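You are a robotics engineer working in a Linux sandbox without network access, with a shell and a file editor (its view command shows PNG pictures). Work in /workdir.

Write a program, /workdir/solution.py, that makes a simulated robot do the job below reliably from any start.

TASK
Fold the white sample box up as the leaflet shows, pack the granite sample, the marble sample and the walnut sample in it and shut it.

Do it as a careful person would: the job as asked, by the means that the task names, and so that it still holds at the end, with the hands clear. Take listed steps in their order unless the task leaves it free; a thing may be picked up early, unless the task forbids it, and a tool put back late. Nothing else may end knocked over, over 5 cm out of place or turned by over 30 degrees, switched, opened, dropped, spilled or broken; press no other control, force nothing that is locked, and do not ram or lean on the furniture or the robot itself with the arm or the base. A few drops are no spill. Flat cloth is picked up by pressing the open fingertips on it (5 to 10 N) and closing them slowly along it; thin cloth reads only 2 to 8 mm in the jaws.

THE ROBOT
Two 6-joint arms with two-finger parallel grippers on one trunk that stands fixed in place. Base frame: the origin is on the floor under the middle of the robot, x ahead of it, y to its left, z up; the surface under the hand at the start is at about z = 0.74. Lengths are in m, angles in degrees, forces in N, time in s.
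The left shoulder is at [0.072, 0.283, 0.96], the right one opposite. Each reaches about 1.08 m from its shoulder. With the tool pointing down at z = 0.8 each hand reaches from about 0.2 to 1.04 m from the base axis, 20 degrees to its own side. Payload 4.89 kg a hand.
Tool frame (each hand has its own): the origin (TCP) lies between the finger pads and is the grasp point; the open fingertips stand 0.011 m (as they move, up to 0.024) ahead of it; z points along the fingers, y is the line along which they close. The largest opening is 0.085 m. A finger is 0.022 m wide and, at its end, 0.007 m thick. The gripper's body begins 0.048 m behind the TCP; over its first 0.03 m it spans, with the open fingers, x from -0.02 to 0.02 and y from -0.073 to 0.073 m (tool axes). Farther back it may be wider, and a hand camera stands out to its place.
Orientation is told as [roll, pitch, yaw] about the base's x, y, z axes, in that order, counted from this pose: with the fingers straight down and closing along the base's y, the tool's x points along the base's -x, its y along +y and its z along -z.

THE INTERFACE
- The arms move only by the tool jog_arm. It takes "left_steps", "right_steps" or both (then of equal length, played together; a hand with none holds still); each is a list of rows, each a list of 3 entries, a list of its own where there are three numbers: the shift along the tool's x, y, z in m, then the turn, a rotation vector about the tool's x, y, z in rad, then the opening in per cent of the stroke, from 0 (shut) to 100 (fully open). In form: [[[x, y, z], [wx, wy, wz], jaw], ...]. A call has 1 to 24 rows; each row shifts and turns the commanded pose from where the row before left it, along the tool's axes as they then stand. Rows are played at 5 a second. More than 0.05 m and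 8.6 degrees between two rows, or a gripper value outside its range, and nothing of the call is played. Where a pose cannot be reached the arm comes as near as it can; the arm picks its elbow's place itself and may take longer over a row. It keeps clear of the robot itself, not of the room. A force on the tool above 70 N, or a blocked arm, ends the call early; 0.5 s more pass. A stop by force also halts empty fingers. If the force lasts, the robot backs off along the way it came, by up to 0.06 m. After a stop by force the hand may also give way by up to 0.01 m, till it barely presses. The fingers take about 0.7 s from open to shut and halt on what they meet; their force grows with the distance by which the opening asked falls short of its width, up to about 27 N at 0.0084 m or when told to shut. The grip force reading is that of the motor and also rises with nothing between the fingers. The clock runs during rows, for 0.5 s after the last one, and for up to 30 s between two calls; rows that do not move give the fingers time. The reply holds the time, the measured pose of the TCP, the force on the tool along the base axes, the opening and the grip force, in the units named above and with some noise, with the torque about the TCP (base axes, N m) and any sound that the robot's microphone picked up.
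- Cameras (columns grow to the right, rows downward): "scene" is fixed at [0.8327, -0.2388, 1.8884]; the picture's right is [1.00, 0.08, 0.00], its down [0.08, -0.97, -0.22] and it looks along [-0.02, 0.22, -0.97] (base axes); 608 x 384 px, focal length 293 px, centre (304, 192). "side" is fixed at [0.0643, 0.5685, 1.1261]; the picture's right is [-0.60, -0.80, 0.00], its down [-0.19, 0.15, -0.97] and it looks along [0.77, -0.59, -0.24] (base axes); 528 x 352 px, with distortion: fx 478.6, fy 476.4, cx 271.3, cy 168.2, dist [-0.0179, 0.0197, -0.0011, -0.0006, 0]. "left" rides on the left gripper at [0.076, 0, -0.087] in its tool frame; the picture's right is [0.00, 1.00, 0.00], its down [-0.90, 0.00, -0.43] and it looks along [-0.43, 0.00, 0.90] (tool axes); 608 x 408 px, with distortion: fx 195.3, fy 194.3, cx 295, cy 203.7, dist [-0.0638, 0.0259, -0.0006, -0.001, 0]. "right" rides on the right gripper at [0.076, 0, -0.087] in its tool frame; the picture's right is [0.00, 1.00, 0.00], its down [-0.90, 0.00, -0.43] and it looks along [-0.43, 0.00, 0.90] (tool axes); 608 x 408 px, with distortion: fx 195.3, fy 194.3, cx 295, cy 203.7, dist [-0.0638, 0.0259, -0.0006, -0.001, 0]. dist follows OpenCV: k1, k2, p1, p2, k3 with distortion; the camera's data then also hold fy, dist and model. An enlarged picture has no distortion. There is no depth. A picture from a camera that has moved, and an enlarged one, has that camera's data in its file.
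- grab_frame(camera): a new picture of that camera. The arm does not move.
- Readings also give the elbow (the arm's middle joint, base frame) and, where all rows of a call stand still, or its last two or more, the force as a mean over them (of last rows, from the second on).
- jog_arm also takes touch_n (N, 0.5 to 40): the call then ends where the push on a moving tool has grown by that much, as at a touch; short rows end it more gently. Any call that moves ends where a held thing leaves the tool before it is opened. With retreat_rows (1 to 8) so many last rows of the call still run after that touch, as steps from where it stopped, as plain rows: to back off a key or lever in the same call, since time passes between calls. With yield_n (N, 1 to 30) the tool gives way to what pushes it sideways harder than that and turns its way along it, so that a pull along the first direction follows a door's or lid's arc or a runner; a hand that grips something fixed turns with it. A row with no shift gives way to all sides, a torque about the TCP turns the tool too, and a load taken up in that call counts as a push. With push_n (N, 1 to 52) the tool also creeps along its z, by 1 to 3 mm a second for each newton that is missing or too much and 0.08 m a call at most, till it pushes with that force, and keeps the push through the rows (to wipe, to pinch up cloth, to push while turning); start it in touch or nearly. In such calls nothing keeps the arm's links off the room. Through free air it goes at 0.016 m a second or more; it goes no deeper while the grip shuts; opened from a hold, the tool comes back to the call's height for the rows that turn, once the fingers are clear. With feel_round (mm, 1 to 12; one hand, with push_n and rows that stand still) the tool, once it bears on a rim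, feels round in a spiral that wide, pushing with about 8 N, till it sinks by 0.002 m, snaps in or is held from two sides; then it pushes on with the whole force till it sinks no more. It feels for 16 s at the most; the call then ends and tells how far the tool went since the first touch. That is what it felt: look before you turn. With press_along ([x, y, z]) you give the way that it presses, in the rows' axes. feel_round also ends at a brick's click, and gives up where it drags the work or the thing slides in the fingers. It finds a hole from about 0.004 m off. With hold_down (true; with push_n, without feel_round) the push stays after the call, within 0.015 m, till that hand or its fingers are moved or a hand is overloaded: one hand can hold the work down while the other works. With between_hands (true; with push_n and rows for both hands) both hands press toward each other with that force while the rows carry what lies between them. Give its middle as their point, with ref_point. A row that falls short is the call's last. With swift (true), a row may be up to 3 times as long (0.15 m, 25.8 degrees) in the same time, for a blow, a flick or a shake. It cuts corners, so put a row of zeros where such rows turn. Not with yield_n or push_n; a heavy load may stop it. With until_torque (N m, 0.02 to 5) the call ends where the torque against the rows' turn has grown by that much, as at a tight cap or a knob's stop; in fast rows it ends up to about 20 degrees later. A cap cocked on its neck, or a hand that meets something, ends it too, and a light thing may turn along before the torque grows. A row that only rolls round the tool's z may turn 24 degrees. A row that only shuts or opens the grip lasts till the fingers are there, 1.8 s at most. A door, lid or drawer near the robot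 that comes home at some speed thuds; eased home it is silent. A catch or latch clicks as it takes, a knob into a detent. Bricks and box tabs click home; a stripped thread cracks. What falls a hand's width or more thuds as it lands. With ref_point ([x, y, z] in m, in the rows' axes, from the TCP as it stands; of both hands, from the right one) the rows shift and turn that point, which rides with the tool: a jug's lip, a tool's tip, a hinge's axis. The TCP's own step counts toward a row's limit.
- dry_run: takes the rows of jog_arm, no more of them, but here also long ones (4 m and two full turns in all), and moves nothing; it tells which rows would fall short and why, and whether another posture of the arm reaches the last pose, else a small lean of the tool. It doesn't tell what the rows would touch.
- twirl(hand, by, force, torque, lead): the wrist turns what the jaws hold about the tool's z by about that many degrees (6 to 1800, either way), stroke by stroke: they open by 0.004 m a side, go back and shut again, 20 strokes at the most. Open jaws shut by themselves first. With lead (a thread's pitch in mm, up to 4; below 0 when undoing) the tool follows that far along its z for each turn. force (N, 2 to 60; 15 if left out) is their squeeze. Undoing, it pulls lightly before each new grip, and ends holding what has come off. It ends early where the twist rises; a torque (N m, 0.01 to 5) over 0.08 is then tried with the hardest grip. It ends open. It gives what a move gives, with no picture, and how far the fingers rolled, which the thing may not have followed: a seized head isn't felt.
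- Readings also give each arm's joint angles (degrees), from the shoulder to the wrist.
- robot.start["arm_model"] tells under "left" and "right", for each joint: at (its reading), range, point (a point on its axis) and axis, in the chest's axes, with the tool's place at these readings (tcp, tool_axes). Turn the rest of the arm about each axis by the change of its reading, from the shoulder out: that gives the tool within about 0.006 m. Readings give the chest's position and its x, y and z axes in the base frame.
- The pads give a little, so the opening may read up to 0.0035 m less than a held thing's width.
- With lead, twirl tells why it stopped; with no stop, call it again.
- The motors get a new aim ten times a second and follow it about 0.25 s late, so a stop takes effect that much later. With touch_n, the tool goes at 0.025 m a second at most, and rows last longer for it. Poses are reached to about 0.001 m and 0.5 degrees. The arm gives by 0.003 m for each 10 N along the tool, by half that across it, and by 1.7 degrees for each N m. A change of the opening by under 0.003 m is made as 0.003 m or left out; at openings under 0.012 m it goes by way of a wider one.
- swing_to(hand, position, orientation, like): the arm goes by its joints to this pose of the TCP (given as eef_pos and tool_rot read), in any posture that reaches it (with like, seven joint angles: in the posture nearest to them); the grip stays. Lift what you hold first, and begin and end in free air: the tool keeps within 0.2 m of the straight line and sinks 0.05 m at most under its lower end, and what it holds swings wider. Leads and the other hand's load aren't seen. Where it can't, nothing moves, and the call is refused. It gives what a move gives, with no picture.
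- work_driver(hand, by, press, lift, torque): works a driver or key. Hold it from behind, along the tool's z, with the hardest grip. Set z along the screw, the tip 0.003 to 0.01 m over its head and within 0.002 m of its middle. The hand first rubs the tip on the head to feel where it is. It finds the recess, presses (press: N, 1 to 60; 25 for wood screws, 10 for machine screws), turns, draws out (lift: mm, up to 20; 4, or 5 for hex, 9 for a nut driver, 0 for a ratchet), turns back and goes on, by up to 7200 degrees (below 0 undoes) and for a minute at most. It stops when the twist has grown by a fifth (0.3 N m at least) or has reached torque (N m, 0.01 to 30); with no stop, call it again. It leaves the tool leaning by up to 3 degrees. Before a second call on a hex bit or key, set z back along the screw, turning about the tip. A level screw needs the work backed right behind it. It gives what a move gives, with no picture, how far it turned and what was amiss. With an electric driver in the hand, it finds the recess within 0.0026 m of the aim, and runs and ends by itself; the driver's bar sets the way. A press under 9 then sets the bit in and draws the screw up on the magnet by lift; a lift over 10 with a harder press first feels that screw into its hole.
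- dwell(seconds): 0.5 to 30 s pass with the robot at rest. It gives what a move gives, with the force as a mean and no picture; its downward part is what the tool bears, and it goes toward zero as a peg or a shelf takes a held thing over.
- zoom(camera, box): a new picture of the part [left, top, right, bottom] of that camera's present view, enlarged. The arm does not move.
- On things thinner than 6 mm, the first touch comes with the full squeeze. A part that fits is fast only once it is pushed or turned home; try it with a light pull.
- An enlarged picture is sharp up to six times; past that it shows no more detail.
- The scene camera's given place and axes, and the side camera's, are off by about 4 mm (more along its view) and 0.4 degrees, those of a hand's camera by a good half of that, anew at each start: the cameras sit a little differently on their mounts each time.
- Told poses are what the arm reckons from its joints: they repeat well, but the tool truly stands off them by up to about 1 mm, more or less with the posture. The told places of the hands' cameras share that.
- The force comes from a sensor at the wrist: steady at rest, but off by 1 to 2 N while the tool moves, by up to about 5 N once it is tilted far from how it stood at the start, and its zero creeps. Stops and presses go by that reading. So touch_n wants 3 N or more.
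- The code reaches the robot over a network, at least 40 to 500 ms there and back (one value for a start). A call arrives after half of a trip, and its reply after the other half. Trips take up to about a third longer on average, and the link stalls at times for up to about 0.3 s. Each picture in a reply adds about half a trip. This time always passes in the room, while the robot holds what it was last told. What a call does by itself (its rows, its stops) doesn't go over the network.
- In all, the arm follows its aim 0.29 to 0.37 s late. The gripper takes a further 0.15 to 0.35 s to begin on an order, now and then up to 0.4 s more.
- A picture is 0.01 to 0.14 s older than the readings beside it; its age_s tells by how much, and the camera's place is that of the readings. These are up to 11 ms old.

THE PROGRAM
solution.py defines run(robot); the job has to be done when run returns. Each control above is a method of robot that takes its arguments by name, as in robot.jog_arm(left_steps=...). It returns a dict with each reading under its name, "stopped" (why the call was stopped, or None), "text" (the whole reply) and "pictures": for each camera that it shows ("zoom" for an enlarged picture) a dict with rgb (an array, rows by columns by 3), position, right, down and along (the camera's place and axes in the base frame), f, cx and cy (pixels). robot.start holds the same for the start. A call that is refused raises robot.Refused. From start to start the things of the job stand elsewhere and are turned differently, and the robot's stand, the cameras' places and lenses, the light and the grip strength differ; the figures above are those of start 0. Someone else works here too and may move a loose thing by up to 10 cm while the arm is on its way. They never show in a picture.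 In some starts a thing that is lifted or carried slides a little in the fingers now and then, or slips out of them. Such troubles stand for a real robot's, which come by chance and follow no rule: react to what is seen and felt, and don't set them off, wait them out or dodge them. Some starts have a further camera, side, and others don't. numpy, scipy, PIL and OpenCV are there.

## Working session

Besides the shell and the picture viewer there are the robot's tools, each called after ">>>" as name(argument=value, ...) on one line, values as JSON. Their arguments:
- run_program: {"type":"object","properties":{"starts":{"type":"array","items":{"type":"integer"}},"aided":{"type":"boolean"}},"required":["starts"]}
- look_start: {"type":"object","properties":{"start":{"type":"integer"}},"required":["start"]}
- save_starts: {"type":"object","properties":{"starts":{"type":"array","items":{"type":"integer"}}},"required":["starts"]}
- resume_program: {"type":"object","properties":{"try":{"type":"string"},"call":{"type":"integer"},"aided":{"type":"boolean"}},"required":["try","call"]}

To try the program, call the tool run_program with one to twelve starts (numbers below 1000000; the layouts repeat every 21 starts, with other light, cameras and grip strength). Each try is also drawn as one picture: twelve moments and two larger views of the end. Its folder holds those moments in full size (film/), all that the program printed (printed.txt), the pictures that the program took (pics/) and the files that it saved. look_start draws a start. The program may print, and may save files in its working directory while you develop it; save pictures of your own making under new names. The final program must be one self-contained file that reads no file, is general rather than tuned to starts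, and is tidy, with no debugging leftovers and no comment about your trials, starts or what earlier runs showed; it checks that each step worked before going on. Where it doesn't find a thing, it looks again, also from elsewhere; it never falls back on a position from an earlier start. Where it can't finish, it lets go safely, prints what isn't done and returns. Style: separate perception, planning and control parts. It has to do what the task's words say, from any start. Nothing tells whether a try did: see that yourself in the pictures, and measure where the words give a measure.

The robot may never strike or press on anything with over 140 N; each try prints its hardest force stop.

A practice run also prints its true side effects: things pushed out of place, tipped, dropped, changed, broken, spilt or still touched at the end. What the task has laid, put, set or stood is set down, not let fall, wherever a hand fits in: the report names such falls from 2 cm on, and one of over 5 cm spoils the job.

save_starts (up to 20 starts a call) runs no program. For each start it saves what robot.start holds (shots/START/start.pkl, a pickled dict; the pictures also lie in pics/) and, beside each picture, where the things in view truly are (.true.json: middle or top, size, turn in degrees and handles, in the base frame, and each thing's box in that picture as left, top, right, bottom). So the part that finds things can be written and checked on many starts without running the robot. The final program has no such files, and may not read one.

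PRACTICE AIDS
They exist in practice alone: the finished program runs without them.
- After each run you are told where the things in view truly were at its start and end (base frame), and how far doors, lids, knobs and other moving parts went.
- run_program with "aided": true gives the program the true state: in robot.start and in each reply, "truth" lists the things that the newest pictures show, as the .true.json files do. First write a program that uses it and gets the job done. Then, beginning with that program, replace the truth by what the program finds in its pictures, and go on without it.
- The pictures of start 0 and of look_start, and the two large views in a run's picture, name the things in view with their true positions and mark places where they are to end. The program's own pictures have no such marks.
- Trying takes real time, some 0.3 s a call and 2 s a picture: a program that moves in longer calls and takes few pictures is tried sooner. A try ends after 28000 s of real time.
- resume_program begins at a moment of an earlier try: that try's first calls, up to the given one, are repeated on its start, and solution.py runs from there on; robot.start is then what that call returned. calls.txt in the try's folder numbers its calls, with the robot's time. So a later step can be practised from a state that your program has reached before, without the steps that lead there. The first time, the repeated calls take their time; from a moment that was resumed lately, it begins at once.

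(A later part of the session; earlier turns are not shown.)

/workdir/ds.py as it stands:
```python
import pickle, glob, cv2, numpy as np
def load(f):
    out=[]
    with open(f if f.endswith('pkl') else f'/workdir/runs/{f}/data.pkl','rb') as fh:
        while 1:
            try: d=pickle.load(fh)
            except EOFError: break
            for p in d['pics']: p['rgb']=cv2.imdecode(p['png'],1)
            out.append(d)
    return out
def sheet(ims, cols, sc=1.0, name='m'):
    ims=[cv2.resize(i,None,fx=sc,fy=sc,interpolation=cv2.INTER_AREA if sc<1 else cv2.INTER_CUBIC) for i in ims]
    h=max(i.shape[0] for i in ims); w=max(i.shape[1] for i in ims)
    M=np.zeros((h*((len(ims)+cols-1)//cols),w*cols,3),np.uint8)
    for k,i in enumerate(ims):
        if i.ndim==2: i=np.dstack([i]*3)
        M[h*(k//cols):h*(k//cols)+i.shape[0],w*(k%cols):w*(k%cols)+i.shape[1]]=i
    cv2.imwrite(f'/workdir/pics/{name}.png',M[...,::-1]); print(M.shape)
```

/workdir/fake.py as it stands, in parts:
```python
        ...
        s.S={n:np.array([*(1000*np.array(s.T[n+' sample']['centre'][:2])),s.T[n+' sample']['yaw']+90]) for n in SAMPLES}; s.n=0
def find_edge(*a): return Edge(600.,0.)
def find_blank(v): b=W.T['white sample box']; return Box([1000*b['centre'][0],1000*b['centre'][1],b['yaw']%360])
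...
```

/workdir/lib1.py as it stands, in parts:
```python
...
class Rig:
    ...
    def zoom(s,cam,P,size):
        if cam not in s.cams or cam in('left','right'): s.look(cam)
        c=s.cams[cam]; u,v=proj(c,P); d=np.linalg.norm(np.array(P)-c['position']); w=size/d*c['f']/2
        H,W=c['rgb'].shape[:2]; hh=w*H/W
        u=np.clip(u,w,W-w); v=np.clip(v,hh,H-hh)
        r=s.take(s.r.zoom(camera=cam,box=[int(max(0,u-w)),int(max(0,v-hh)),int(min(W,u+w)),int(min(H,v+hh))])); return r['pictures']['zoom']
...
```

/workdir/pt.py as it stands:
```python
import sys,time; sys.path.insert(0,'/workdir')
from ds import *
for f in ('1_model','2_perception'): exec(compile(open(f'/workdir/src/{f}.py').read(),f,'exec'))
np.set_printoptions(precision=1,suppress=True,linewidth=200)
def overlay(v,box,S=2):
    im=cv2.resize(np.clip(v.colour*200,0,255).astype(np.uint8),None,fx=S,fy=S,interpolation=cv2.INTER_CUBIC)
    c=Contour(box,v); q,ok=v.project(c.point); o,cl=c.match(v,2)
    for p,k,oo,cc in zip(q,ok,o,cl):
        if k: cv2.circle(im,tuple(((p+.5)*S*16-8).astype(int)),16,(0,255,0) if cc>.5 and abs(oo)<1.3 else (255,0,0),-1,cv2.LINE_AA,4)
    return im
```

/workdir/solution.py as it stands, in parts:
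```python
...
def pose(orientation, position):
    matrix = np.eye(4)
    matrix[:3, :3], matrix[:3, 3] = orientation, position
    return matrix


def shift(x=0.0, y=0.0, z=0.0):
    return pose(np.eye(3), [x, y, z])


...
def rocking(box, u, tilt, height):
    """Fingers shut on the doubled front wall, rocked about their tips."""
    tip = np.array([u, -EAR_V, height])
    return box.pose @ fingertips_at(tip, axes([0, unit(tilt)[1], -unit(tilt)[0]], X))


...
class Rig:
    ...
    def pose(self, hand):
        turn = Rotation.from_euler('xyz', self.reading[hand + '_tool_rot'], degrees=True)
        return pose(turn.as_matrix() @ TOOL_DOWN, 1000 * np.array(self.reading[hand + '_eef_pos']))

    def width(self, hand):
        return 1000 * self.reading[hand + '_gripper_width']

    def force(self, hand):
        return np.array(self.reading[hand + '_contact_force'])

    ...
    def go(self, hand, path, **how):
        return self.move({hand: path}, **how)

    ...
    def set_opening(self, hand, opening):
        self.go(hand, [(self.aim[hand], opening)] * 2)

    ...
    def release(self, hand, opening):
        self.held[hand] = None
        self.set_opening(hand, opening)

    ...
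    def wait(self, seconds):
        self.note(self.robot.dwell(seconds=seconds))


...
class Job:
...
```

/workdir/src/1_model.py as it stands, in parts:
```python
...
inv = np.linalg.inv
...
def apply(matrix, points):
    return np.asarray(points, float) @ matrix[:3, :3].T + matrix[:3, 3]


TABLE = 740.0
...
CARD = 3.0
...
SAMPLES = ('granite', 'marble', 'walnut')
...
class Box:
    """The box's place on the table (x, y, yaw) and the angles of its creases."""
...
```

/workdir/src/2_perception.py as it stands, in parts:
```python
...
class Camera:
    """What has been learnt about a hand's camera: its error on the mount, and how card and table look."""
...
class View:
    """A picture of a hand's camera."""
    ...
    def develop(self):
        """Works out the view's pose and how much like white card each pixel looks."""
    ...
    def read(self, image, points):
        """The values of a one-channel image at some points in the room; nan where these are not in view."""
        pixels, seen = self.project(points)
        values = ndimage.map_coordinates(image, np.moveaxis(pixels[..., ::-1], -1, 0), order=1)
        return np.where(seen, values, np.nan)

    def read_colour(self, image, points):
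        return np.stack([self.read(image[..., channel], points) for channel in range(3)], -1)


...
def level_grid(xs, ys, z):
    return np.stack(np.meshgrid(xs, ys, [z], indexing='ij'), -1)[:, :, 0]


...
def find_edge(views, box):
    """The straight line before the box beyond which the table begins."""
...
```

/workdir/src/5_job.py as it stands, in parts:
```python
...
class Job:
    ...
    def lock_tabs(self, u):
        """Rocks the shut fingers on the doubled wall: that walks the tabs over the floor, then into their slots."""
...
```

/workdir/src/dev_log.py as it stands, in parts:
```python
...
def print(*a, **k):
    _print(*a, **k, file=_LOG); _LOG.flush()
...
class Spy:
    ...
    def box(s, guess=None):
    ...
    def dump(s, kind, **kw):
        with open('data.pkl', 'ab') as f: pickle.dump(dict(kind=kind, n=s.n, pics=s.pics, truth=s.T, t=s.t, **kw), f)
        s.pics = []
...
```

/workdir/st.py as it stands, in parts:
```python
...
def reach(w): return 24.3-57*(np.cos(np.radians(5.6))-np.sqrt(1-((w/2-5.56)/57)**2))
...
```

```bash
cd /workdir
cat > /tmp/a.py <<'E'
exec(open('/workdir/pt.py').read())
import pickle,json
out={}
for n in range(20):
    st=pickle.load(open(f'/workdir/shots/{n}/start.pkl','rb')); T={}
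    for f in glob.glob(f'/workdir/shots/{n}/pics/*.true.json'): T.update({t['name']:t for t in json.load(open(f))['things']})
    b=T['white sample box']; box=Box([1000*b['centre'][0],1000*b['centre'][1],b['yaw']%360])
    v=View(st['pictures']['scene'],Camera()); v.fingers=([0,1],[9,9])
    on=apply(box.pose,level_grid(np.linspace(-80,80,12),np.linspace(-170,320,30),CARD)).reshape(-1,3)
    g=level_grid(np.arange(680,950,10),np.arange(-600,400,10),TABLE).reshape(-1,3)
    loc=apply(inv(box.pose),g); g=g[(np.abs(loc[:,0])>155)|(loc[:,1]<-210)|(loc[:,1]>390)]
    v.camera.white=np.nanmedian(v.read_colour(v.rgb,on),0); v.camera.table=np.nanmedian(v.read_colour(v.rgb,g),0); v.develop()
    e=find_edge([v],box); out[n]=e.x
    print(n,round(e.x),round(e.heading,1),box.place,[np.round(1000*np.array(T[k+' sample']['centre'][:2])).astype(int).tolist() for k in SAMPLES],st['chest position'] if 'chest position' in st else '')
json.dump(out,open('/workdir/shots/edges.json','w'))
E
python3 /tmp/a.py 2>&1 | grep -v -i warn; sed -n '/^8[5-9] /p;/^9[0-7] /p' runs/043_start6/trace.txt | cut -c1-220; echo;  sed -n '/^8[5-9] /p' runs/043_start3/trace.txt | cut -c1-220; ls runs/043_start6/film
```

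```text
0 603 -0.0 [ 812. -178.  178.] [[737, 133], [952, 314], [856, 210]] [0.0001, -0.0001, 0.96]
1 603 -0.0 [ 808. -186.  185.] [[755, 101], [840, 200], [992, 34]] [-0.0, -0.0002, 0.96]
2 602 -0.4 [ 814. -198.  189.] [[692, 131], [974, 199], [985, 42]] [-0.0, 0.0, 0.9599]
3 594 -0.6 [ 792. -175.  188.] [[697, 199], [714, 104], [938, 98]] [-0.0, 0.0001, 0.96]
4 659 -0.4 [ 807. -224.  150.] [[818, 231], [791, 68], [919, 37]] [-0.0001, -0.0002, 0.9599]
5 652 -0.0 [ 813. -177.  181.] [[743, 199], [848, 154], [1019, 129]] [-0.0, -0.0001, 0.96]
6 599 -0.4 [785.  -9. 156.] [[672, 248], [786, 291], [988, 239]] [-0.0001, 0.0, 0.9602]
7 607 -0.0 [ 767. -224.  147.] [[731, 86], [1000, 19], [878, 24]] [-0.0001, 0.0, 0.9603]
8 596 -0.0 [ 805. -282.  206.] [[863, 18], [873, 203], [997, 64]] [0.0002, 0.0002, 0.9598]
9 595 -0.2 [ 778. -201.  178.] [[660, 168], [778, 126], [931, 78]] [0.0002, 0.0001, 0.96]
10 602 -0.4 [ 832. -105.  181.] [[682, 89], [802, 189], [917, 185]] [0.0002, 0.0, 0.9601]
11 598 -0.0 [ 751. -164.  201.] [[806, 97], [949, 191], [972, 99]] [-0.0, 0.0, 0.9601]
12 608 -0.0 [ 742. -220.  187.] [[722, 50], [953, -18], [839, 107]] [-0.0001, -0.0002, 0.9601]
13 600 -0.2 [ 813. -255.  158.] [[915, 69], [1035, -47], [821, 56]] [0.0, -0.0, 0.96]
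14 597 -0.0 [ 770. -273.  167.] [[773, 212], [700, 0], [883, 36]] [0.0, -0.0, 0.9601]
15 591 -0.2 [ 798. -149.  175.] [[683, 180], [877, 125], [1014, 125]] [0.0001, -0.0001, 0.96]
16 601 -0.2 [ 768. -225.  204.] [[684, 203], [932, 206], [829, 132]] [0.0, 0.0001, 0.96]
17 596 -0.0 [ 758. -235.  169.] [[807, 148], [766, 41], [902, 141]] [0.0, -0.0004, 0.9599]
18 601 0.2 [ 760. -226.  205.] [[664, 147], [775, 114], [893, 174]] [-0.0002, 0.0001, 0.96]
19 660 -0.6 [ 796. -124.  189.] [[732, 122], [925, 119], [1047, 215]] [0.0001, 0.0002, 0.9599]
85 255.8 ['roll_front_wall:1192'] l* p=[ 627.2 -153.9  776.5] F=[0.5 0.  6.1] w=24.8/3 r  p=[ 677.4 -294.3  768.5] F=[-4.3  0.2 20.5] w=0.0/29 
86 257.4 ['lock_tabs:1209'] l* p=[ 627.  -150.7  777.6] F=[ 0.9 -1.   0. ] w=20.8/38 r  p=[ 677.4 -293.6  768.8] F=[-2.9  0.5  5.3] w=0.0/29 row 2 (left hand): the held thing left the tool; th
87 258.6 ['lock_tabs:1209'] l  p=[ 627.  -150.6  777.6] F=[ 1.  -0.2 -0.2] w=20.8/37 r* p=[ 677.4 -293.6  768.3] F=[-4.2  3.6 21.1] w=0.0/29 
88 259.5 ['lock_tabs:1209'] l* p=[ 627.1 -150.6  777.7] F=[ 1.9 -7.1  0.4] w=20.4/36 r  p=[ 677.4 -293.6  768.3] F=[-4.3  4.1 21.5] w=0.0/29 
89 260.6 ['lock_tabs:1209'] l* p=[ 626.9 -153.3  779.5] F=[-2.5 -2.   4.8] w=20.0/35 r  p=[ 677.5 -293.5  768.3] F=[-6.   2.7 21.4] w=0.0/28 
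90 262.5 ['lock_tabs:1209'] l* p=[ 627.5 -157.2  781.8] F=[-5.1  9.3 16.1] w=24.4/38 r  p=[ 677.8 -294.3  768.6] F=[-2.   2.2 19.6] w=0.0/30 
91 264.9 ['lock_tabs:1209'] l* p=[ 627.9 -149.3  781.4] F=[1.6 3.4 5.5] w=9.6/38 r  p=[ 678.  -294.4  768.6] F=[-4.4  0.  20.7] w=0.0/28 
92 266.7 ['lock_tabs:1209'] l* p=[ 628.  -147.5  781.3] F=[ 1.6 -2.7  3.1] w=12.8/38 r  p=[ 678.  -294.5  768.6] F=[-2.6  1.5 20.6] w=0.0/29 
93 268.8 ['lock_tabs:1209'] l* p=[ 627.8 -154.   779.8] F=[-2.2 13.3 17.8] w=14.0/37 r  p=[ 677.9 -296.5  768.7] F=[-3.  -5.5 21.2] w=0.0/29 
94 270.8 ['lock_tabs:1209'] l* p=[ 627.7 -151.7  779. ] F=[-0.8  0.7  9.9] w=9.6/32 r  p=[ 678.  -296.5  768.7] F=[-3.  -5.7 20. ] w=0.0/29 
95 272.7 ['lock_tabs:1209'] l* p=[ 627.  -148.2  778.8] F=[ 2.5 -3.9  0.3] w=12.8/39 r  p=[ 677.7 -294.6  768.6] F=[-5.1  0.5 21.1] w=0.0/29 
96 274.1 ['lock_tabs:1209'] l* p=[ 627.4 -153.   779.4] F=[0.7 3.  3.7] w=10.4/29 r  p=[ 677.6 -297.3  769.8] F=[-3.2  0.5  7.6] w=0.0/29 row 4 (right hand): the force on the tool passed it
97 275.2 ['lock_tabs:1209'] l  p=[ 627.9 -152.3  777.6] F=[2.2 0.7 0.4] w=10.0/39 r* p=[ 678.1 -295.7  768.7] F=[-5.1 -4.9 24.5] w=0.0/29 

85 250.2 ['lock_tabs:1209'] l* p=[ 628.1 -151.1  781.3] F=[ 1.  -6.   3.9] w=13.1/29 r  p=[ 678.8 -296.3  768.2] F=[-1.6  3.2 20.7] w=0.0/19 
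86 251.7 ['lock_tabs:1209'] l* p=[ 628.3 -156.5  779.6] F=[-5.2 15.2 16.9] w=14.1/29 r  p=[ 678.8 -297.1  768.3] F=[ 0.6  0.4 19. ] w=0.0/19 
87 252.9 ['lock_tabs:1209'] l* p=[ 628.3 -153.9  778.9] F=[-1.2  0.3  9.8] w=9.7/28 r  p=[ 678.8 -297.1  768.3] F=[-0.5 -0.9 19.9] w=0.0/19 
88 254.2 ['lock_tabs:1209'] l* p=[ 627.5 -151.1  778.4] F=[ 3.7 -9.6 -1.7] w=13.1/29 r  p=[ 678.4 -296.1  768.3] F=[-2.1  3.  21.5] w=0.0/18 
89 255.7 ['lock_tabs:1209'] l* p=[ 627.8 -155.9  777.5] F=[-4.8 13.6 12.5] w=14.4/28 r  p=[ 678.7 -297.   768.2] F=[ 0.1  0.8 19.6] w=0.0/19 
00_0s.png
01_28s.png
02_56s.png
03_89s.png
04_113s.png
05_157s.png
06_207s.png
07_259s.png
08_324s.png
09_402s.png
10_501s.png
11_559s.png
```

```bash
cd /workdir && cat lib1.py | sed -n '/class Arm/,/^class\|^def [a-z]/p' | head -50; python3 - <<'E'
import pickle
st=pickle.load(open('/workdir/shots/6/start.pkl','rb')); print(st['arm_model']['left'])
E
```

```text
class Arm:
    def __init__(s,start,h):
        m=start['arm_model'][h]; s.idx=[0,1,3,4,5,6]
        C=np.array(start['chest axes']).T; c=np.array(start['chest position'])
        s.q0=np.array(m['at'])[s.idx]; s.rng=np.array(m['range'])[s.idx]
        s.P=np.array(m['point'])[s.idx]@C.T+c; s.A=np.array(m['axis'])[s.idx]@C.T; s.A/=np.linalg.norm(s.A,axis=1)[:,None]
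        s.p0=C@np.array(m['tcp'])+c; s.R0=Rot.from_matrix(C@np.array(m['tool_axes']).T).as_matrix()
    def fk(s,q):
        R=np.eye(3); t=np.zeros(3); P=[]; A=[]
        Rs=Rot.from_rotvec(s.A*np.radians(q-s.q0)[:,None]).as_matrix()
        for i in range(6):
            P.append(R@s.P[i]+t); A.append(R@s.A[i])
            t=t+R@(s.P[i]-Rs[i]@s.P[i]); R=R@Rs[i]
        return R@s.p0+t,R@s.R0,np.array(P),np.array(A)
    def ik(s,T,q,it=40):
        q=np.array(q,float); p,R=T[:3,3],T[:3,:3]
        for _ in range(it):
            p1,R1,P,A=s.fk(q)
            e=np.r_[p-p1,0.3*Rot.from_matrix(R@R1.T).as_rotvec()]
            if np.linalg.norm(e)<1e-4: break
            J=np.vstack([np.cross(A,p1-P).T,0.3*A.T])
            d=np.degrees(np.linalg.solve(J.T@J+1e-4*np.eye(6),J.T@e)); d*=min(1,20/np.abs(d).max())
            q=np.clip(q+d,s.rng[:,0],s.rng[:,1])
        return q,np.linalg.norm(e)
class Abort(Exception): pass
{'at': [-12.51, 13.42, 0.0, 96.2, 109.64, 89.99, -12.56], 'range': [[-170.0, 170.0], [-95.0, 112.0], [0.0, 0.0], [2.0, 164.0], [-66.0, 273.0], [-170.0, 170.0], [-175.0, 175.0]], 'point': [[0.06, 0.42, 0.0], [0.0899, 0.2853, 0.0], [0.0899, 0.2853, 0.0], [0.1578, 0.4345, 0.4134], [0.5183, 0.5146, 0.2817], [0.5458, 0.3906, 0.2817], [0.6435, 0.4122, 0.1818]], 'axis': [[0.0, 0.0, -1.0], [-0.2167, 0.9762, 0.0], [0.0, 0.0, 0.0], [-0.2167, 0.9762, 0.0], [0.2167, -0.9762, 0.0], [0.9762, 0.2167, 0.0004], [-0.0004, 0.0002, 1.0]], 'slides': [False, False, False, False, False, False, False], 'tcp': [0.6436, 0.4122, 0.0397], 'tool_axes': [[-1.0, 0.0008, -0.0004], [0.0008, 1.0, -0.0002], [0.0004, -0.0002, -1.0]]}
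```

View /workdir/runs/043_start6/film/07_259s.png

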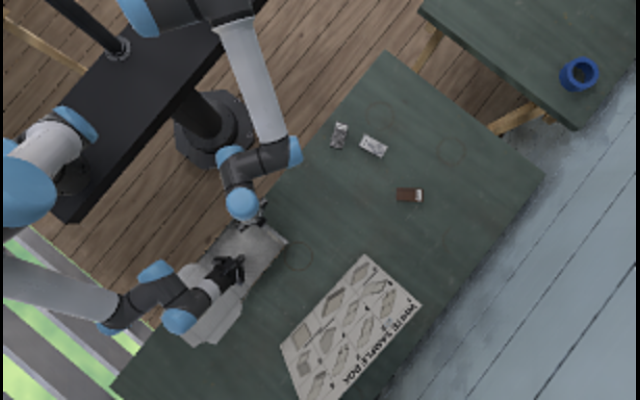

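```bash
cd /workdir && sed -i "s/def find_edge(\*a): return Edge(600.,0.)/def find_edge(*a): return Edge(float(os.environ.get('EDGE',650 if n in (4,5,19) else 600)),0.)/" fake.py && for e in 650 680; do EDGE=$e python3 fake.py all 5; done; EDGE=560 python3 fake.py all 3
cat > src/dev_e.py <<'E'
def run(robot):
    spy = Spy(robot); job = Job(spy); rig = job.rig
    rig.aim['right'] = shift(z=-9) @ rig.aim['right']; rig.opening['right'] = 0
    box = Box([667.5, -250.5, 179.7])
    rig.release('left', 22); rig.go('left', rocking(box, 40, 0, 60)); rig.set_opening('left', 10)
    for h in (52,):
        for tilt in (-8, -10, -12, -14, -16, -18, -20, -22):
            t = rig.go('left', [rocking(box, 40, tilt, h)], turn=1, touch=4); rig.wait(.5)
            print(h, tilt, t, rig.force('left'), rig.force('right'), rig.pose('right')[:3, 3])
            if t or abs(rig.force('left')[1]) > 4: break
    robot.zoom(camera='scene', box=[200, 100, 400, 240]); robot.grab_frame(camera='left'); robot.grab_frame(camera='right')
    try: robot.grab_frame(camera='side')
    except robot.Refused: pass
E
cat src/[1-5]_*.py src/dev_log.py src/dev_e.py > solution.py
```

```text
start 5
  route 18 clear 92 96
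  BAD ('left', "['fold_ears:1160', 'fold_front_ears:1176']") 59 [ 27.  82.   2.  79.  90. -64.] [ 806. -117.  856.]
  BAD ('left', "['fold_ears:1161', 'fold_front_ears:1176']") 89 [ 27.  86.   2.  80.  90. -72.] [ 819. -114.  816.]
  BAD ('left', "['fold_ears:1162', 'fold_front_ears:1176']") 59 [ 27.  87.   2.  83.  90. -72.] [ 819. -114.  786.]
  BAD ('left', "['fold_ears:1163', 'fold_front_ears:1176']") 0 [ 27.  84.   2.  86.  90. -65.] [ 814. -114.  786.]
  BAD ('left', "['fold_ears:1166', 'fold_front_ears:1176']") 226 [31. 87.  2. 81. 90. 79.] [ 787. -180.  786.]
  BAD ('left', "['fold_ears:1168', 'fold_front_ears:1176']") 0 [30. 77.  7. 84. 90. 25.] [ 775. -149.  856.]
  BAD ('left', "['fold_ears:1169', 'fold_front_ears:1176']") 58 [30. 80.  2. 76. 90. 25.] [ 775. -149.  886.]
  BAD ('left', "['crease_tuck:1234', 'fold_tucks:1273']") 44 [28. 89.  2.  7. 43. 96.] [ 519. -172.  874.]
  BAD ('left', "['crease_tuck:1237', 'fold_tucks:1273']") 507 [ 24. 112.   2. -66.  37.  92.] [ 519. -172.  871.]
  BAD ('left', "['crease_tuck:1238', 'fold_tucks:1273']") 861 [ 25. 112.   2. -66.  47. 124.] [ 502. -172.  903.]
  BAD ('left', "['crease_tuck:1239', 'fold_tucks:1273']") 865 [ 24. 112.   2. -66.  47. 124.] [ 522. -172.  933.]
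  BAD ('left', "['crease_tuck:1240', 'fold_tucks:1273']") 872 [ 24. 112.   2. -66.  47. 122.] [ 542. -172. 1004.]
  BAD ('left', "['look:1005', 'measure:1034']") 882 [ 25. 112.   2. -66.  53. 117.] [ 544. -167. 1044.]
  BAD ('left', "['look:1005', 'locate_samples:1044']") 724 [ 26.   5. 156. -66.  78. -21.] [ 606.  -51. 1051.]
  slide granite [743. 199. -35.] [-21.  34.   0.]
  BAD ('left', "['slide_sample:1297', 'free_sample:1312']") 860 [ 12.  -0. 157. -66.  91.   1.] [ 793.  147. 1078.]
  BAD ('left', "['slide_sample:1298', 'free_sample:1312']") 420 [ -1.  55. 133. -66.  70. 161.] [722. 214. 773.]
  BAD ('left', "['slide_sample:1299', 'free_sample:1312']") 413 [ -4.  52. 137. -66.  68. 159.] [706. 241. 783.]
  slide granite [722. 233. -35.] [ 4. 40.  0.]
  slide granite [726. 273. -35.] [-5. 40.  0.]
  slide granite [721. 312. -35.] [-1. 40.  0.]
Trying to pack the granite sample: the granite sample cannot be reached.
  BAD ('left', "['back_off:1385', 'clear_hands:1392']") 465 [-16.  32. 150. -66.  66. 156.] [692. 361. 903.]
  BAD ('left', "['back_off:1386', 'clear_hands:1392']") 504 [-19.  19. 158. -66.  64. 154.] [660. 371. 967.]
  BAD ('left', "['park:1009', 'attempt:1413']") 550 [-23.  10. 163. -66.  59. 142.] [ 649.  386. 1002.]
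  slide granite [720. 352. -35.] [ 4. 40.  0.]
  slide granite [724. 392. -35.] [ 2. 40.  0.]
  slide granite [726. 432. -35.] [-1. 40.  0.]
  slide granite [725. 472. -35.] [ -4. -40.   0.]
Trying to pack the granite sample: the granite sample cannot be reached.
  slide granite [721. 432. -35.] [-1. 40.  0.]
  slide granite [720. 472. -35.] [  3. -40.   0.]
  slide granite [724. 432. -35.] [-1. 40.  0.]
  slide granite [723. 472. -35.] [  3. -40.   0.]
Trying to pack the granite sample: the granite sample cannot be reached.
  slide granite [726. 433. -35.] [-1. 40.  0.]
  slide granite [725. 473. -35.] [ -4. -40.   0.]
  slide granite [721. 433. -35.] [-1. 40.  0.]
  slide granite [721. 473. -35.] [  3. -40.   0.]
Trying to pack the granite sample: the granite sample cannot be reached.
Not done: pack the granite sample; pack the marble sample; pack the walnut sample; shut the box.
  BAD ('left', "['park:1009', 'attempt:1415']") 29 [ -47.   23.   87.  -66.  -54. -132.] [ 556.  542. 1022.]
  t 1034 calls 303 pics 46
start 5
  route 15 clear 92 97
  BAD ('left', "['raise_sides:1093', 'attempt:1415']") 62 [ 23.  94.   2.  50.  33. 113.] [ 683. -204.  764.]
  BAD ('left', "['raise_sides:1096', 'attempt:1415']") 62 [ 23.  94.   2.  50.  33. 113.] [ 683. -204.  764.]
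  BAD ('left', "['fold_ears:1160', 'fold_front_ears:1176']") 37 [ 28.  81.   2.  80.  90. -39.] [ 798. -125.  856.]
  BAD ('left', "['fold_ears:1161', 'fold_front_ears:1176']") 284 [ 26.  89.   2.  73.  90. -73.] [ 849. -114.  816.]
  BAD ('left', "['fold_ears:1162', 'fold_front_ears:1176']") 271 [ 26.  90.   2.  76.  90. -73.] [ 849. -114.  786.]
  BAD ('left', "['fold_ears:1163', 'fold_front_ears:1176']") 251 [ 26.  89.   2.  78.  90. -66.] [ 844. -114.  786.]
  BAD ('left', "['fold_ears:1166', 'fold_front_ears:1176']") 331 [30. 94.  2. 70. 90. 78.] [ 817. -180.  786.]
  BAD ('left', "['fold_ears:1167', 'fold_front_ears:1176']") 193 [29. 86.  2. 82. 90. 24.] [ 805. -149.  786.]
  BAD ('left', "['fold_ears:1168', 'fold_front_ears:1176']") 216 [29. 84.  2. 79. 90. 24.] [ 805. -149.  821.]
  BAD ('left', "['fold_ears:1169', 'fold_front_ears:1176']") 261 [29. 84.  2. 68. 90. 24.] [ 805. -149.  886.]
  BAD ('left', "['look:1005', 'measure:1034']") 71 [30. 78.  2. 78. 90. 18.] [ 789. -149.  928.]
  BAD ('left', "['crease_tuck:1234', 'fold_tucks:1277']") 73 [ 44.  85.   2.  40. 121.  28.] [ 602. -119.  848.]
  BAD ('left', "['crease_tuck:1237', 'fold_tucks:1277']") 61 [ 44.  84.   2.  42. 120.  28.] [ 603. -119.  849.]
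  BAD ('left', "['crease_tuck:1234', 'fold_tucks:1273']") 114 [ 27.  91.   2.   9.  44. 101.] [ 548. -172.  879.]
  BAD ('left', "['crease_tuck:1237', 'fold_tucks:1273']") 507 [ 23. 112.   2. -66.  37.  92.] [ 549. -172.  871.]
  BAD ('left', "['crease_tuck:1238', 'fold_tucks:1273']") 859 [ 24. 112.   2. -66.  47. 123.] [ 532. -172.  903.]
  BAD ('left', "['crease_tuck:1239', 'fold_tucks:1273']") 864 [ 23. 112.   2. -66.  46. 123.] [ 552. -172.  933.]
  BAD ('left', "['crease_tuck:1240', 'fold_tucks:1273']") 871 [ 22. 112.   2. -66.  47. 121.] [ 572. -172. 1004.]
  BAD ('left', "['look:1005', 'locate_samples:1044']") 727 [ 25.   7. 154. -66.  77. -22.] [ 633.  -51. 1051.]
  slide granite [743. 199. -35.] [12. 38.  0.]
  BAD ('left', "['slide_sample:1297', 'free_sample:1312']") 860 [ 12.  -0. 157. -66.  91.   1.] [ 793.  147. 1078.]
  BAD ('left', "['slide_sample:1298', 'free_sample:1312']") 424 [ -1.  55. 132. -66.  70. 161.] [729. 215. 773.]
  BAD ('left', "['slide_sample:1299', 'free_sample:1312']") 432 [ -4.  53. 133. -66.  68. 159.] [739. 245. 783.]
  slide granite [755. 237. -35.] [-4. 40.  0.]
  slide granite [752. 277. -35.] [ 1. 40.  0.]
  slide granite [753. 317. -35.] [-1. 40.  0.]
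Trying to pack the granite sample: the granite sample cannot be reached.
  BAD ('left', "['back_off:1385', 'clear_hands:1392']") 477 [-15.  34. 146. -66.  67. 157.] [724. 365. 903.]
  BAD ('left', "['back_off:1386', 'clear_hands:1392']") 511 [-18.  21. 154. -66.  65. 156.] [692. 375. 967.]
  BAD ('left', "['park:1009', 'attempt:1413']") 552 [-21.  13. 158. -66.  60. 144.] [ 679.  389. 1002.]
  slide granite [752. 357. -35.] [ 4. 40.  0.]
  BAD ('left', "['pack:1340', '<lambda>:1406']") 19 [32. 93.  2. 90. 97. 30.] [ 831. -189.  827.]
  BAD ('left', "['pack:1341', '<lambda>:1406']") 286 [34. 88.  2. 90. 98. 33.] [ 834. -214.  822.]
  BAD ('left', "['pack:1344', '<lambda>:1406']") 276 [34. 90.  2. 95. 98. 33.] [ 834. -214.  772.]
  BAD ('left', "['pack:1346', '<lambda>:1406']") 279 [34. 89.  2. 92. 98. 33.] [ 834. -214.  802.]
  slide walnut [1019.  129.  -38.] [-96.  29.   0.]
  BAD ('right', "['shut:1364', 'attempt:1415']") 82 [ 5. 82.  2. 60. 89. 95.] [ 884. -210.  850.]
  BAD ('right', "['shut:1365', 'attempt:1415']") 210 [ 5. 89.  2. 48. 88. 94.] [ 884. -210.  847.]
  BAD ('right', "['shut:1366', 'attempt:1415']") 879 [ -1. 112.   2. -66.  86. 100.] [ 893. -210.  824.]
  BAD ('right', "['shut:1368', 'attempt:1415']") 768 [  6.  32. 143. -66.  91.  96.] [ 864. -210.  827.]
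  BAD ('right', "['shut:1370', 'attempt:1415']") 837 [  5.  27. 148. -66.  90.  95.] [ 869. -210.  818.]
  BAD ('right', "['look:1005', 'measure:1034']") 881 [  4.  12. 155. -66.  89.  90.] [ 856. -211.  933.]
The samples are packed and the box is shut.
  BAD ('right', "['park:1009', 'attempt:1415']") 142 [-154.  -95.  109.  163.  -97.  -17.] [ 628. -260. 1030.]
  t 912 calls 261 pics 45
start 3
  route 29 clear 48 53
  BAD ('left', "['crease_tuck:1231', 'fold_tucks:1277']") 0 [ -5.  30. 145. 199.  23.  55.] [463.  97. 889.]
The samples are packed and the box is shut.
  t 770 calls 210 pics 37
```

>>> resume_program(try="043_start6", call=95, aided=true)

```text
start 6: the program ran to its end; ended at 298 s after 23 calls; force stops 0; side effects: sample box is still touched; picture: runs/044_start6/film.png
truly, at the start (base frame, m): white sample box middle [0.785, -0.009, 0.741], turned 156.0 degrees; granite sample middle [0.672, 0.248, 0.75], turned -157.0 degrees; white sample box inside top [0.784, -0.01, 0.743], turned 156.0 degrees; marble sample middle [0.786, 0.291, 0.75], turned -79.0 degrees; walnut sample middle [0.988, 0.239, 0.75], turned 126.0 degrees; white sample box right lid wing middle [0.584, -0.186, 0.741], turned to 0.0 degrees (shut 90.0, open 0.0); white sample box right back ear middle [0.626, -0.071, 0.741], turned to 0.0 degrees (shut 90.0, open 0.0); white sample box lid middle [0.685, -0.228, 0.741], turned to 0.0 degrees (shut 90.0, open 0.0); white sample box lid flap middle [0.638, -0.332, 0.741], turned to 0.0 degrees (shut 90.0, open 0.0); white sample box right front ear middle [0.729, 0.154, 0.741], turned to 0.0 degrees (shut 90.0, open 0.0); white sample box back wall middle [0.733, -0.121, 0.741], turned to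 -0.0 degrees (shut 90.0, open 0.0); white sample box right side middle [0.677, 0.04, 0.741], turned to 0.0 degrees (shut 90.0, open 0.0); white sample box left lid wing middle [0.782, -0.276, 0.741], turned to 0.0 degrees (shut 90.0, open 0.0); white sample box inner wall middle [0.856, 0.148, 0.741], turned to 0.0 degrees (shut 90.0, open 0.0); white sample box wall top middle [0.846, 0.126, 0.741], turned to 0.0 degrees (shut 90.0, open 0.0); white sample box left back ear middle [0.841, -0.169, 0.741], turned to 0.0 degrees (shut 90.0, open 0.0)
truly, at the end (base frame, m): white sample box middle [0.669, -0.249, 0.741], turned 180.0 degrees; granite sample middle [0.672, 0.248, 0.75], turned -157.0 degrees; white sample box inside top [0.669, -0.251, 0.743], turned 180.0 degrees; marble sample middle [0.786, 0.291, 0.75], turned -79.0 degrees; walnut sample middle [0.988, 0.239, 0.75], turned 126.0 degrees; white sample box wall top middle [0.669, -0.151, 0.785], turned to 78.0 degrees (shut 90.0, open 0.0); white sample box right front ear middle [0.599, -0.15, 0.764], turned to 89.5 degrees (shut 90.0, open 0.0); white sample box inner wall middle [0.669, -0.155, 0.765], turned to 100.9 degrees (shut 90.0, open 0.0); white sample box front wall middle [0.669, -0.148, 0.763], turned to 89.5 degrees (shut 90.0, open 0.0); white sample box back wall middle [0.668, -0.373, 0.741], turned to 0.0 degrees (shut 90.0, open 0.0); white sample box left side middle [0.766, -0.25, 0.763], turned to 88.4 degrees (shut 90.0, open 0.0); white sample box right side middle [0.572, -0.248, 0.763], turned to 88.4 degrees (shut 90.0, open 0.0); white sample box left back ear middle [0.77, -0.372, 0.763], turned to -12.1 degrees (shut 90.0, open 0.0); white sample box left front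 ear middle [0.739, -0.152, 0.764], turned to 89.5 degrees (shut 90.0, open 0.0); white sample box right back ear middle [0.569, -0.371, 0.763], turned to -3.4 degrees (shut 90.0, open 0.0); white sample box lid middle [0.667, -0.491, 0.741], turned to -0.0 degrees (shut 90.0, open 0.0)
truly, parts that move: white sample box right lid wing turns from 90 (shut) to 0 (open) degrees: 0 at the start, 0 to 0 on the way, 0 at the end; white sample box right back ear turns from 90 (shut) to 0 (open) degrees: 0 at the start, -15.6 to 0 on the way, -3.4 at the end; white sample box lid turns from 90 (shut) to 0 (open) degrees: 0 at the start, 0 to 0 on the way, -0 at the end; white sample box lid flap turns from 90 (shut) to 0 (open) degrees: 0 at the start, 0 to 0 on the way, 0 at the end; white sample box right front ear turns from 90 (shut) to 0 (open) degrees: 0 at the start, -15.7 to 145.2 on the way, 89.5 at the end; white sample box back wall turns from 90 (shut) to 0 (open) degrees: -0 at the start, -0.8 to 0.1 on the way, 0 at the end; white sample box right side turns from 90 (shut) to 0 (open) degrees: 0 at the start, -1.5 to 141.6 on the way, 88.4 at the end; white sample box left lid wing turns from 90 (shut) to 0 (open) degrees: 0 at the start, 0 to 0.3 on the way, 0.2 at the end
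```

```bash
cd /workdir && cat runs/044_start6/log.txt; ls runs/044_start6/pics | tail -8; python3 - <<'E'
import glob,cv2
from ds import *
f=sorted(glob.glob('/workdir/runs/044_start6/pics/*.png'))[-4:]
sheet([cv2.resize(cv2.imread(x)[...,::-1],(608,408)) for x in f],2)
E
```

```text
52 -8 False [-0.4 -0.4  0.7] [-4.6  0.2 20.6] [ 677.5 -294.6  768.7]
52 -10 False [-0.1 -0.3  1.3] [-4.4  0.1 20.5] [ 677.6 -294.6  768.7]
52 -12 False [-0.6 -0.2  0.9] [-4.3  0.1 20.4] [ 677.6 -294.6  768.7]
52 -14 False [-0.5 -0.5  1.1] [-4.3 -0.1 20.4] [ 677.6 -294.6  768.7]
52 -16 False [-0.4 -0.2  1.3] [-4.1  0.1 20.2] [ 677.6 -294.6  768.7]
52 -18 False [-0.8 -0.1  0.9] [-4.   0.1 20.4] [ 677.7 -294.6  768.7]
52 -20 False [ 0.  -0.5  1.7] [-3.9 -0.2 20.2] [ 677.7 -294.6  768.7]
52 -22 False [ 0.  -0.2  1.1] [-3.9  0.  20.3] [ 677.7 -294.6  768.7]
146_zoom.json
146_zoom.png
147_left.json
147_left.png
148_right.json
148_right.png
149_side.json
149_side.png
(816, 1216, 3)
```

View /workdir/pics/m.png

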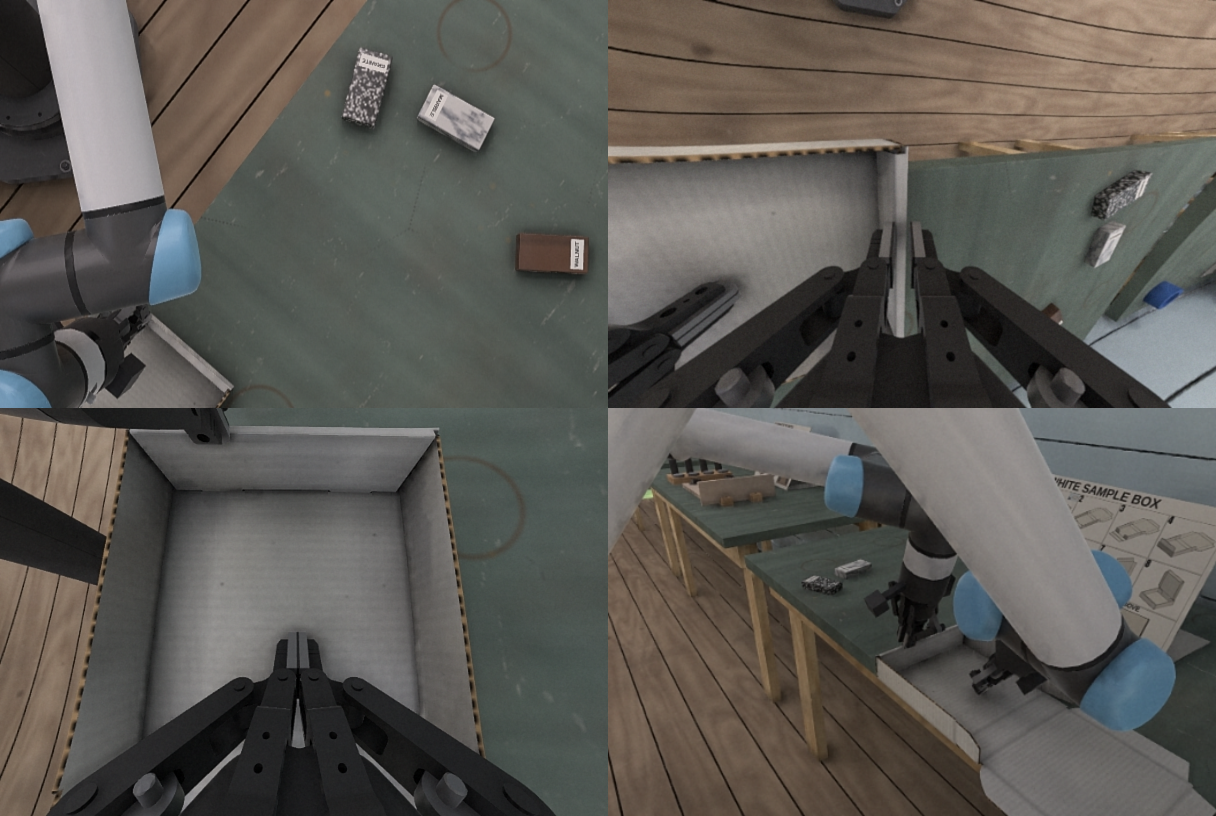

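```bash
cd /workdir && cat > src/dev_e.py <<'E'
def run(robot):
    spy = Spy(robot); job = Job(spy); rig = job.rig
    rig.aim['right'] = shift(z=-9) @ rig.aim['right']; rig.opening['right'] = 0; rig.opening['left'] = 0
    box = Box([666.5, -249.6, 179.7])
    for rep in range(2):
        for tilt, h in zip(np.linspace(10, -15, 11), np.linspace(18, 8, 11)):
            try: rig.go('left', [(rocking(box, 40, tilt, h), 0)])
            except Fault as e: print(e)
            print(tilt, rig.force('left'), rig.pose('left')[:3, 3], round(rig.width('left'), 1), rig.force('right'), rig.pose('right')[:3, 3], rig.reading['right_ft_torque'])
        rig.go('left', [(rocking(box, 40, 0, 9), 0)]); rig.go('left', [(rocking(box, 40, 10, 18), 0)])
E
cat src/[1-5]_*.py src/dev_log.py src/dev_e.py > solution.py
```

```text
(no output)
```

>>> resume_program(try="043_start6", call=95, aided=true)

```text
start 6: the program ran to its end; ended at 300 s after 26 calls; force stops 0; side effects: sample box is still touched; sample box front is still touched; sample box inner is still touched; picture: runs/045_start6/film.png
truly, at the start (base frame, m): white sample box middle [0.785, -0.009, 0.741], turned 156.0 degrees; granite sample middle [0.672, 0.248, 0.75], turned -157.0 degrees; white sample box inside top [0.784, -0.01, 0.743], turned 156.0 degrees; marble sample middle [0.786, 0.291, 0.75], turned -79.0 degrees; walnut sample middle [0.988, 0.239, 0.75], turned 126.0 degrees; white sample box right lid wing middle [0.584, -0.186, 0.741], turned to 0.0 degrees (shut 90.0, open 0.0); white sample box right back ear middle [0.626, -0.071, 0.741], turned to 0.0 degrees (shut 90.0, open 0.0); white sample box lid middle [0.685, -0.228, 0.741], turned to 0.0 degrees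 (shut 90.0, open 0.0); white sample box lid flap middle [0.638, -0.332, 0.741], turned to 0.0 degrees (shut 90.0, open 0.0); white sample box right front ear middle [0.729, 0.154, 0.741], turned to 0.0 degrees (shut 90.0, open 0.0); white sample box back wall middle [0.733, -0.121, 0.741], turned to -0.0 degrees (shut 90.0, open 0.0); white sample box right side middle [0.677, 0.04, 0.741], turned to 0.0 degrees (shut 90.0, open 0.0); white sample box left lid wing middle [0.782, -0.276, 0.741], turned to 0.0 degrees (shut 90.0, open 0.0); white sample box inner wall middle [0.856, 0.148, 0.741], turned to 0.0 degrees (shut 90.0, open 0.0); white sample box wall top middle [0.846, 0.126, 0.741], turned to 0.0 degrees (shut 90.0, open 0.0); white sample box left back ear middle [0.841, -0.169, 0.741], turned to 0.0 degrees (shut 90.0, open 0.0)
truly, at the end (base frame, m): white sample box middle [0.668, -0.248, 0.742], turned 180.0 degrees; granite sample middle [0.672, 0.248, 0.75], turned -157.0 degrees; white sample box inside top [0.668, -0.25, 0.743], turned 180.0 degrees; marble sample middle [0.786, 0.291, 0.75], turned -79.0 degrees; walnut sample middle [0.988, 0.239, 0.75], turned 126.0 degrees; white sample box right front ear middle [0.598, -0.15, 0.764], turned to 89.5 degrees (shut 90.0, open 0.0); white sample box wall top middle [0.668, -0.149, 0.785], turned to 81.3 degrees (shut 90.0, open 0.0); white sample box inner wall middle [0.668, -0.153, 0.765], turned to 97.6 degrees (shut 90.0, open 0.0); white sample box front wall middle [0.668, -0.146, 0.763], turned to 89.3 degrees (shut 90.0, open 0.0); white sample box back wall middle [0.668, -0.371, 0.742], turned to 0.0 degrees (shut 90.0, open 0.0); white sample box left side middle [0.765, -0.248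, 0.763], turned to 88.8 degrees (shut 90.0, open 0.0); white sample box left front ear middle [0.738, -0.15, 0.764], turned to 89.5 degrees (shut 90.0, open 0.0); white sample box right side middle [0.571, -0.248, 0.764], turned to 88.8 degrees (shut 90.0, open 0.0); white sample box left back ear middle [0.77, -0.37, 0.763], turned to -12.1 degrees (shut 90.0, open 0.0); white sample box right back ear middle [0.569, -0.37, 0.763], turned to -3.4 degrees (shut 90.0, open 0.0); white sample box lid middle [0.668, -0.489, 0.742], turned to -0.0 degrees (shut 90.0, open 0.0)
truly, parts that move: white sample box right lid wing turns from 90 (shut) to 0 (open) degrees: 0 at the start, 0 to 0 on the way, 0 at the end; white sample box right back ear turns from 90 (shut) to 0 (open) degrees: 0 at the start, -3.4 to 0 on the way, -3.4 at the end; white sample box lid turns from 90 (shut) to 0 (open) degrees: 0 at the start, 0 to 0 on the way, -0 at the end; white sample box lid flap turns from 90 (shut) to 0 (open) degrees: 0 at the start, 0 to 0 on the way, 0 at the end; white sample box right front ear turns from 90 (shut) to 0 (open) degrees: 0 at the start, 0 to 90 on the way, 89.5 at the end; white sample box back wall turns from 90 (shut) to 0 (open) degrees: -0 at the start, -0 to -0 on the way, 0 at the end; white sample box right side turns from 90 (shut) to 0 (open) degrees: 0 at the start, 0 to 88.8 on the way, 88.8 at the end; white sample box left lid wing turns from 90 (shut) to 0 (open) degrees: 0 at the start, 0 to 0 on the way, 0 at the end
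```

```bash
cd /workdir && cat runs/045_start6/log.txt | cut -c1-200
```

```text
10.0 [ 4.2 -5.2 -6.3] [ 627.1 -147.5  778.9] 13.6 [-5.4  1.6 21. ] [ 677.4 -294.1  768.6] [0.01, -0.19, -0.19]
7.5 [ 2.9 -4.8 -6.1] [ 627.  -147.7  779.1] 12.8 [-5.4  2.1 21.1] [ 677.4 -294.1  768.6] [0.01, -0.2, -0.17]
5.0 [ 0.  -0.4 -3.4] [ 626.9 -148.1  779.2] 11.6 [-5.5  1.8 21.1] [ 677.4 -294.1  768.6] [-0.03, -0.2, -0.17]
2.5 [ 2.4  1.3 -3.3] [ 626.7 -148.6  779.2] 10.8 [-5.4  0.9 21.1] [ 677.4 -294.3  768.7] [-0.05, -0.18, -0.12]
0.0 [-1.1  4.9 -0.5] [ 626.8 -149.6  779. ] 9.6 [-4.2  0.7 20.3] [ 677.6 -294.5  768.7] [-0.09, -0.22, -0.13]
   NOTE 6 278.5 heard: click, click
-2.5 [-0.5  4.6  1.3] [ 627.  -150.7  779. ] 9.2 [-3.6 -0.6 19.7] [ 677.8 -295.   768.7] [-0.09, -0.23, -0.13]
-5.0 [-0.3  7.2  4.2] [ 627.  -151.2  778.9] 9.6 [-3.5 -1.1 19.9] [ 677.9 -295.1  768.7] [-0.1, -0.24, -0.14]
-7.5 [-2.   9.5  4.7] [ 627.1 -151.9  778.8] 10.8 [-2.9 -2.9 19.1] [ 678.  -295.6  768.7] [-0.12, -0.24, -0.14]
-10.0 [-4.1 12.2  9.4] [ 627.6 -152.8  778.4] 11.6 [-2.3 -3.6 19.1] [ 678.3 -296.2  768.5] [-0.16, -0.32, -0.16]
-12.5 [-4.  14.1  9.1] [ 627.7 -153.7  778.2] 12.8 [-1.7 -4.4 18.9] [ 678.3 -296.4  768.5] [-0.21, -0.33, -0.2]
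-15.0 [-2.4 13.9 12.1] [ 627.8 -154.3  778. ] 14.4 [-1.  -5.4 17.7] [ 678.6 -296.9  768.5] [-0.18, -0.32, -0.17]
10.0 [  4.4  -4.9 -11.2] [ 626.5 -147.2  777.4] 14.0 [-5.9  2.4 22.5] [ 677.7 -293.7  768.6] [-0.05, -0.22, -0.16]
7.5 [-0.3 -1.4 -9.1] [ 626.3 -147.6  777.7] 13.2 [-4.4  3.2 20.9] [ 677.6 -293.7  768.7] [-0.04, -0.25, -0.17]
5.0 [  0.9  -1.3 -10.3] [ 626.9 -148.2  778.1] 11.6 [-3.6  1.6 22.1] [ 678.1 -294.   768.7] [-0.06, -0.22, -0.16]
2.5 [-0.8  2.  -6.8] [ 626.4 -149.4  778.3] 10.4 [-3.3  0.9 20.6] [ 678.  -294.4  768.7] [-0.1, -0.21, -0.11]
0.0 [-3.2  2.7 -4.9] [ 626.6 -149.9  778.3] 9.6 [-2.3  0.5 20.2] [ 678.2 -294.7  768.4] [-0.11, -0.24, -0.15]
-2.5 [-3.5  4.5 -3.5] [ 626.9 -150.9  778.2] 9.2 [-1.5 -0.1 19.6] [ 678.5 -295.2  768.4] [-0.16, -0.26, -0.2]
-5.0 [-2.1  8.8 -0.3] [ 627.2 -151.6  778.2] 9.6 [-1.5 -1.4 19.8] [ 678.5 -295.4  768.5] [-0.19, -0.25, -0.15]
-7.5 [-3.7 10.9  2.7] [ 627.3 -152.4  778.3] 10.4 [-1.4 -2.9 19.9] [ 678.7 -296.1  768.6] [-0.18, -0.27, -0.18]
-10.0 [-3.7 10.3  3.7] [ 627.7 -153.2  777.8] 11.6 [-0.5 -4.4 18.5] [ 678.8 -296.5  768.5] [-0.23, -0.3, -0.18]
-12.5 [-3.  13.7  5.5] [ 627.9 -154.   777.3] 12.8 [-0.2 -5.4 18.5] [ 678.8 -297.1  768.6] [-0.23, -0.3, -0.14]
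-15.0 [-3.1 14.6  7.9] [ 627.5 -154.7  777.2] 14.4 [ 0.1 -6.3 18. ] [ 678.8 -297.3  768.6] [-0.26, -0.3, -0.14]
```

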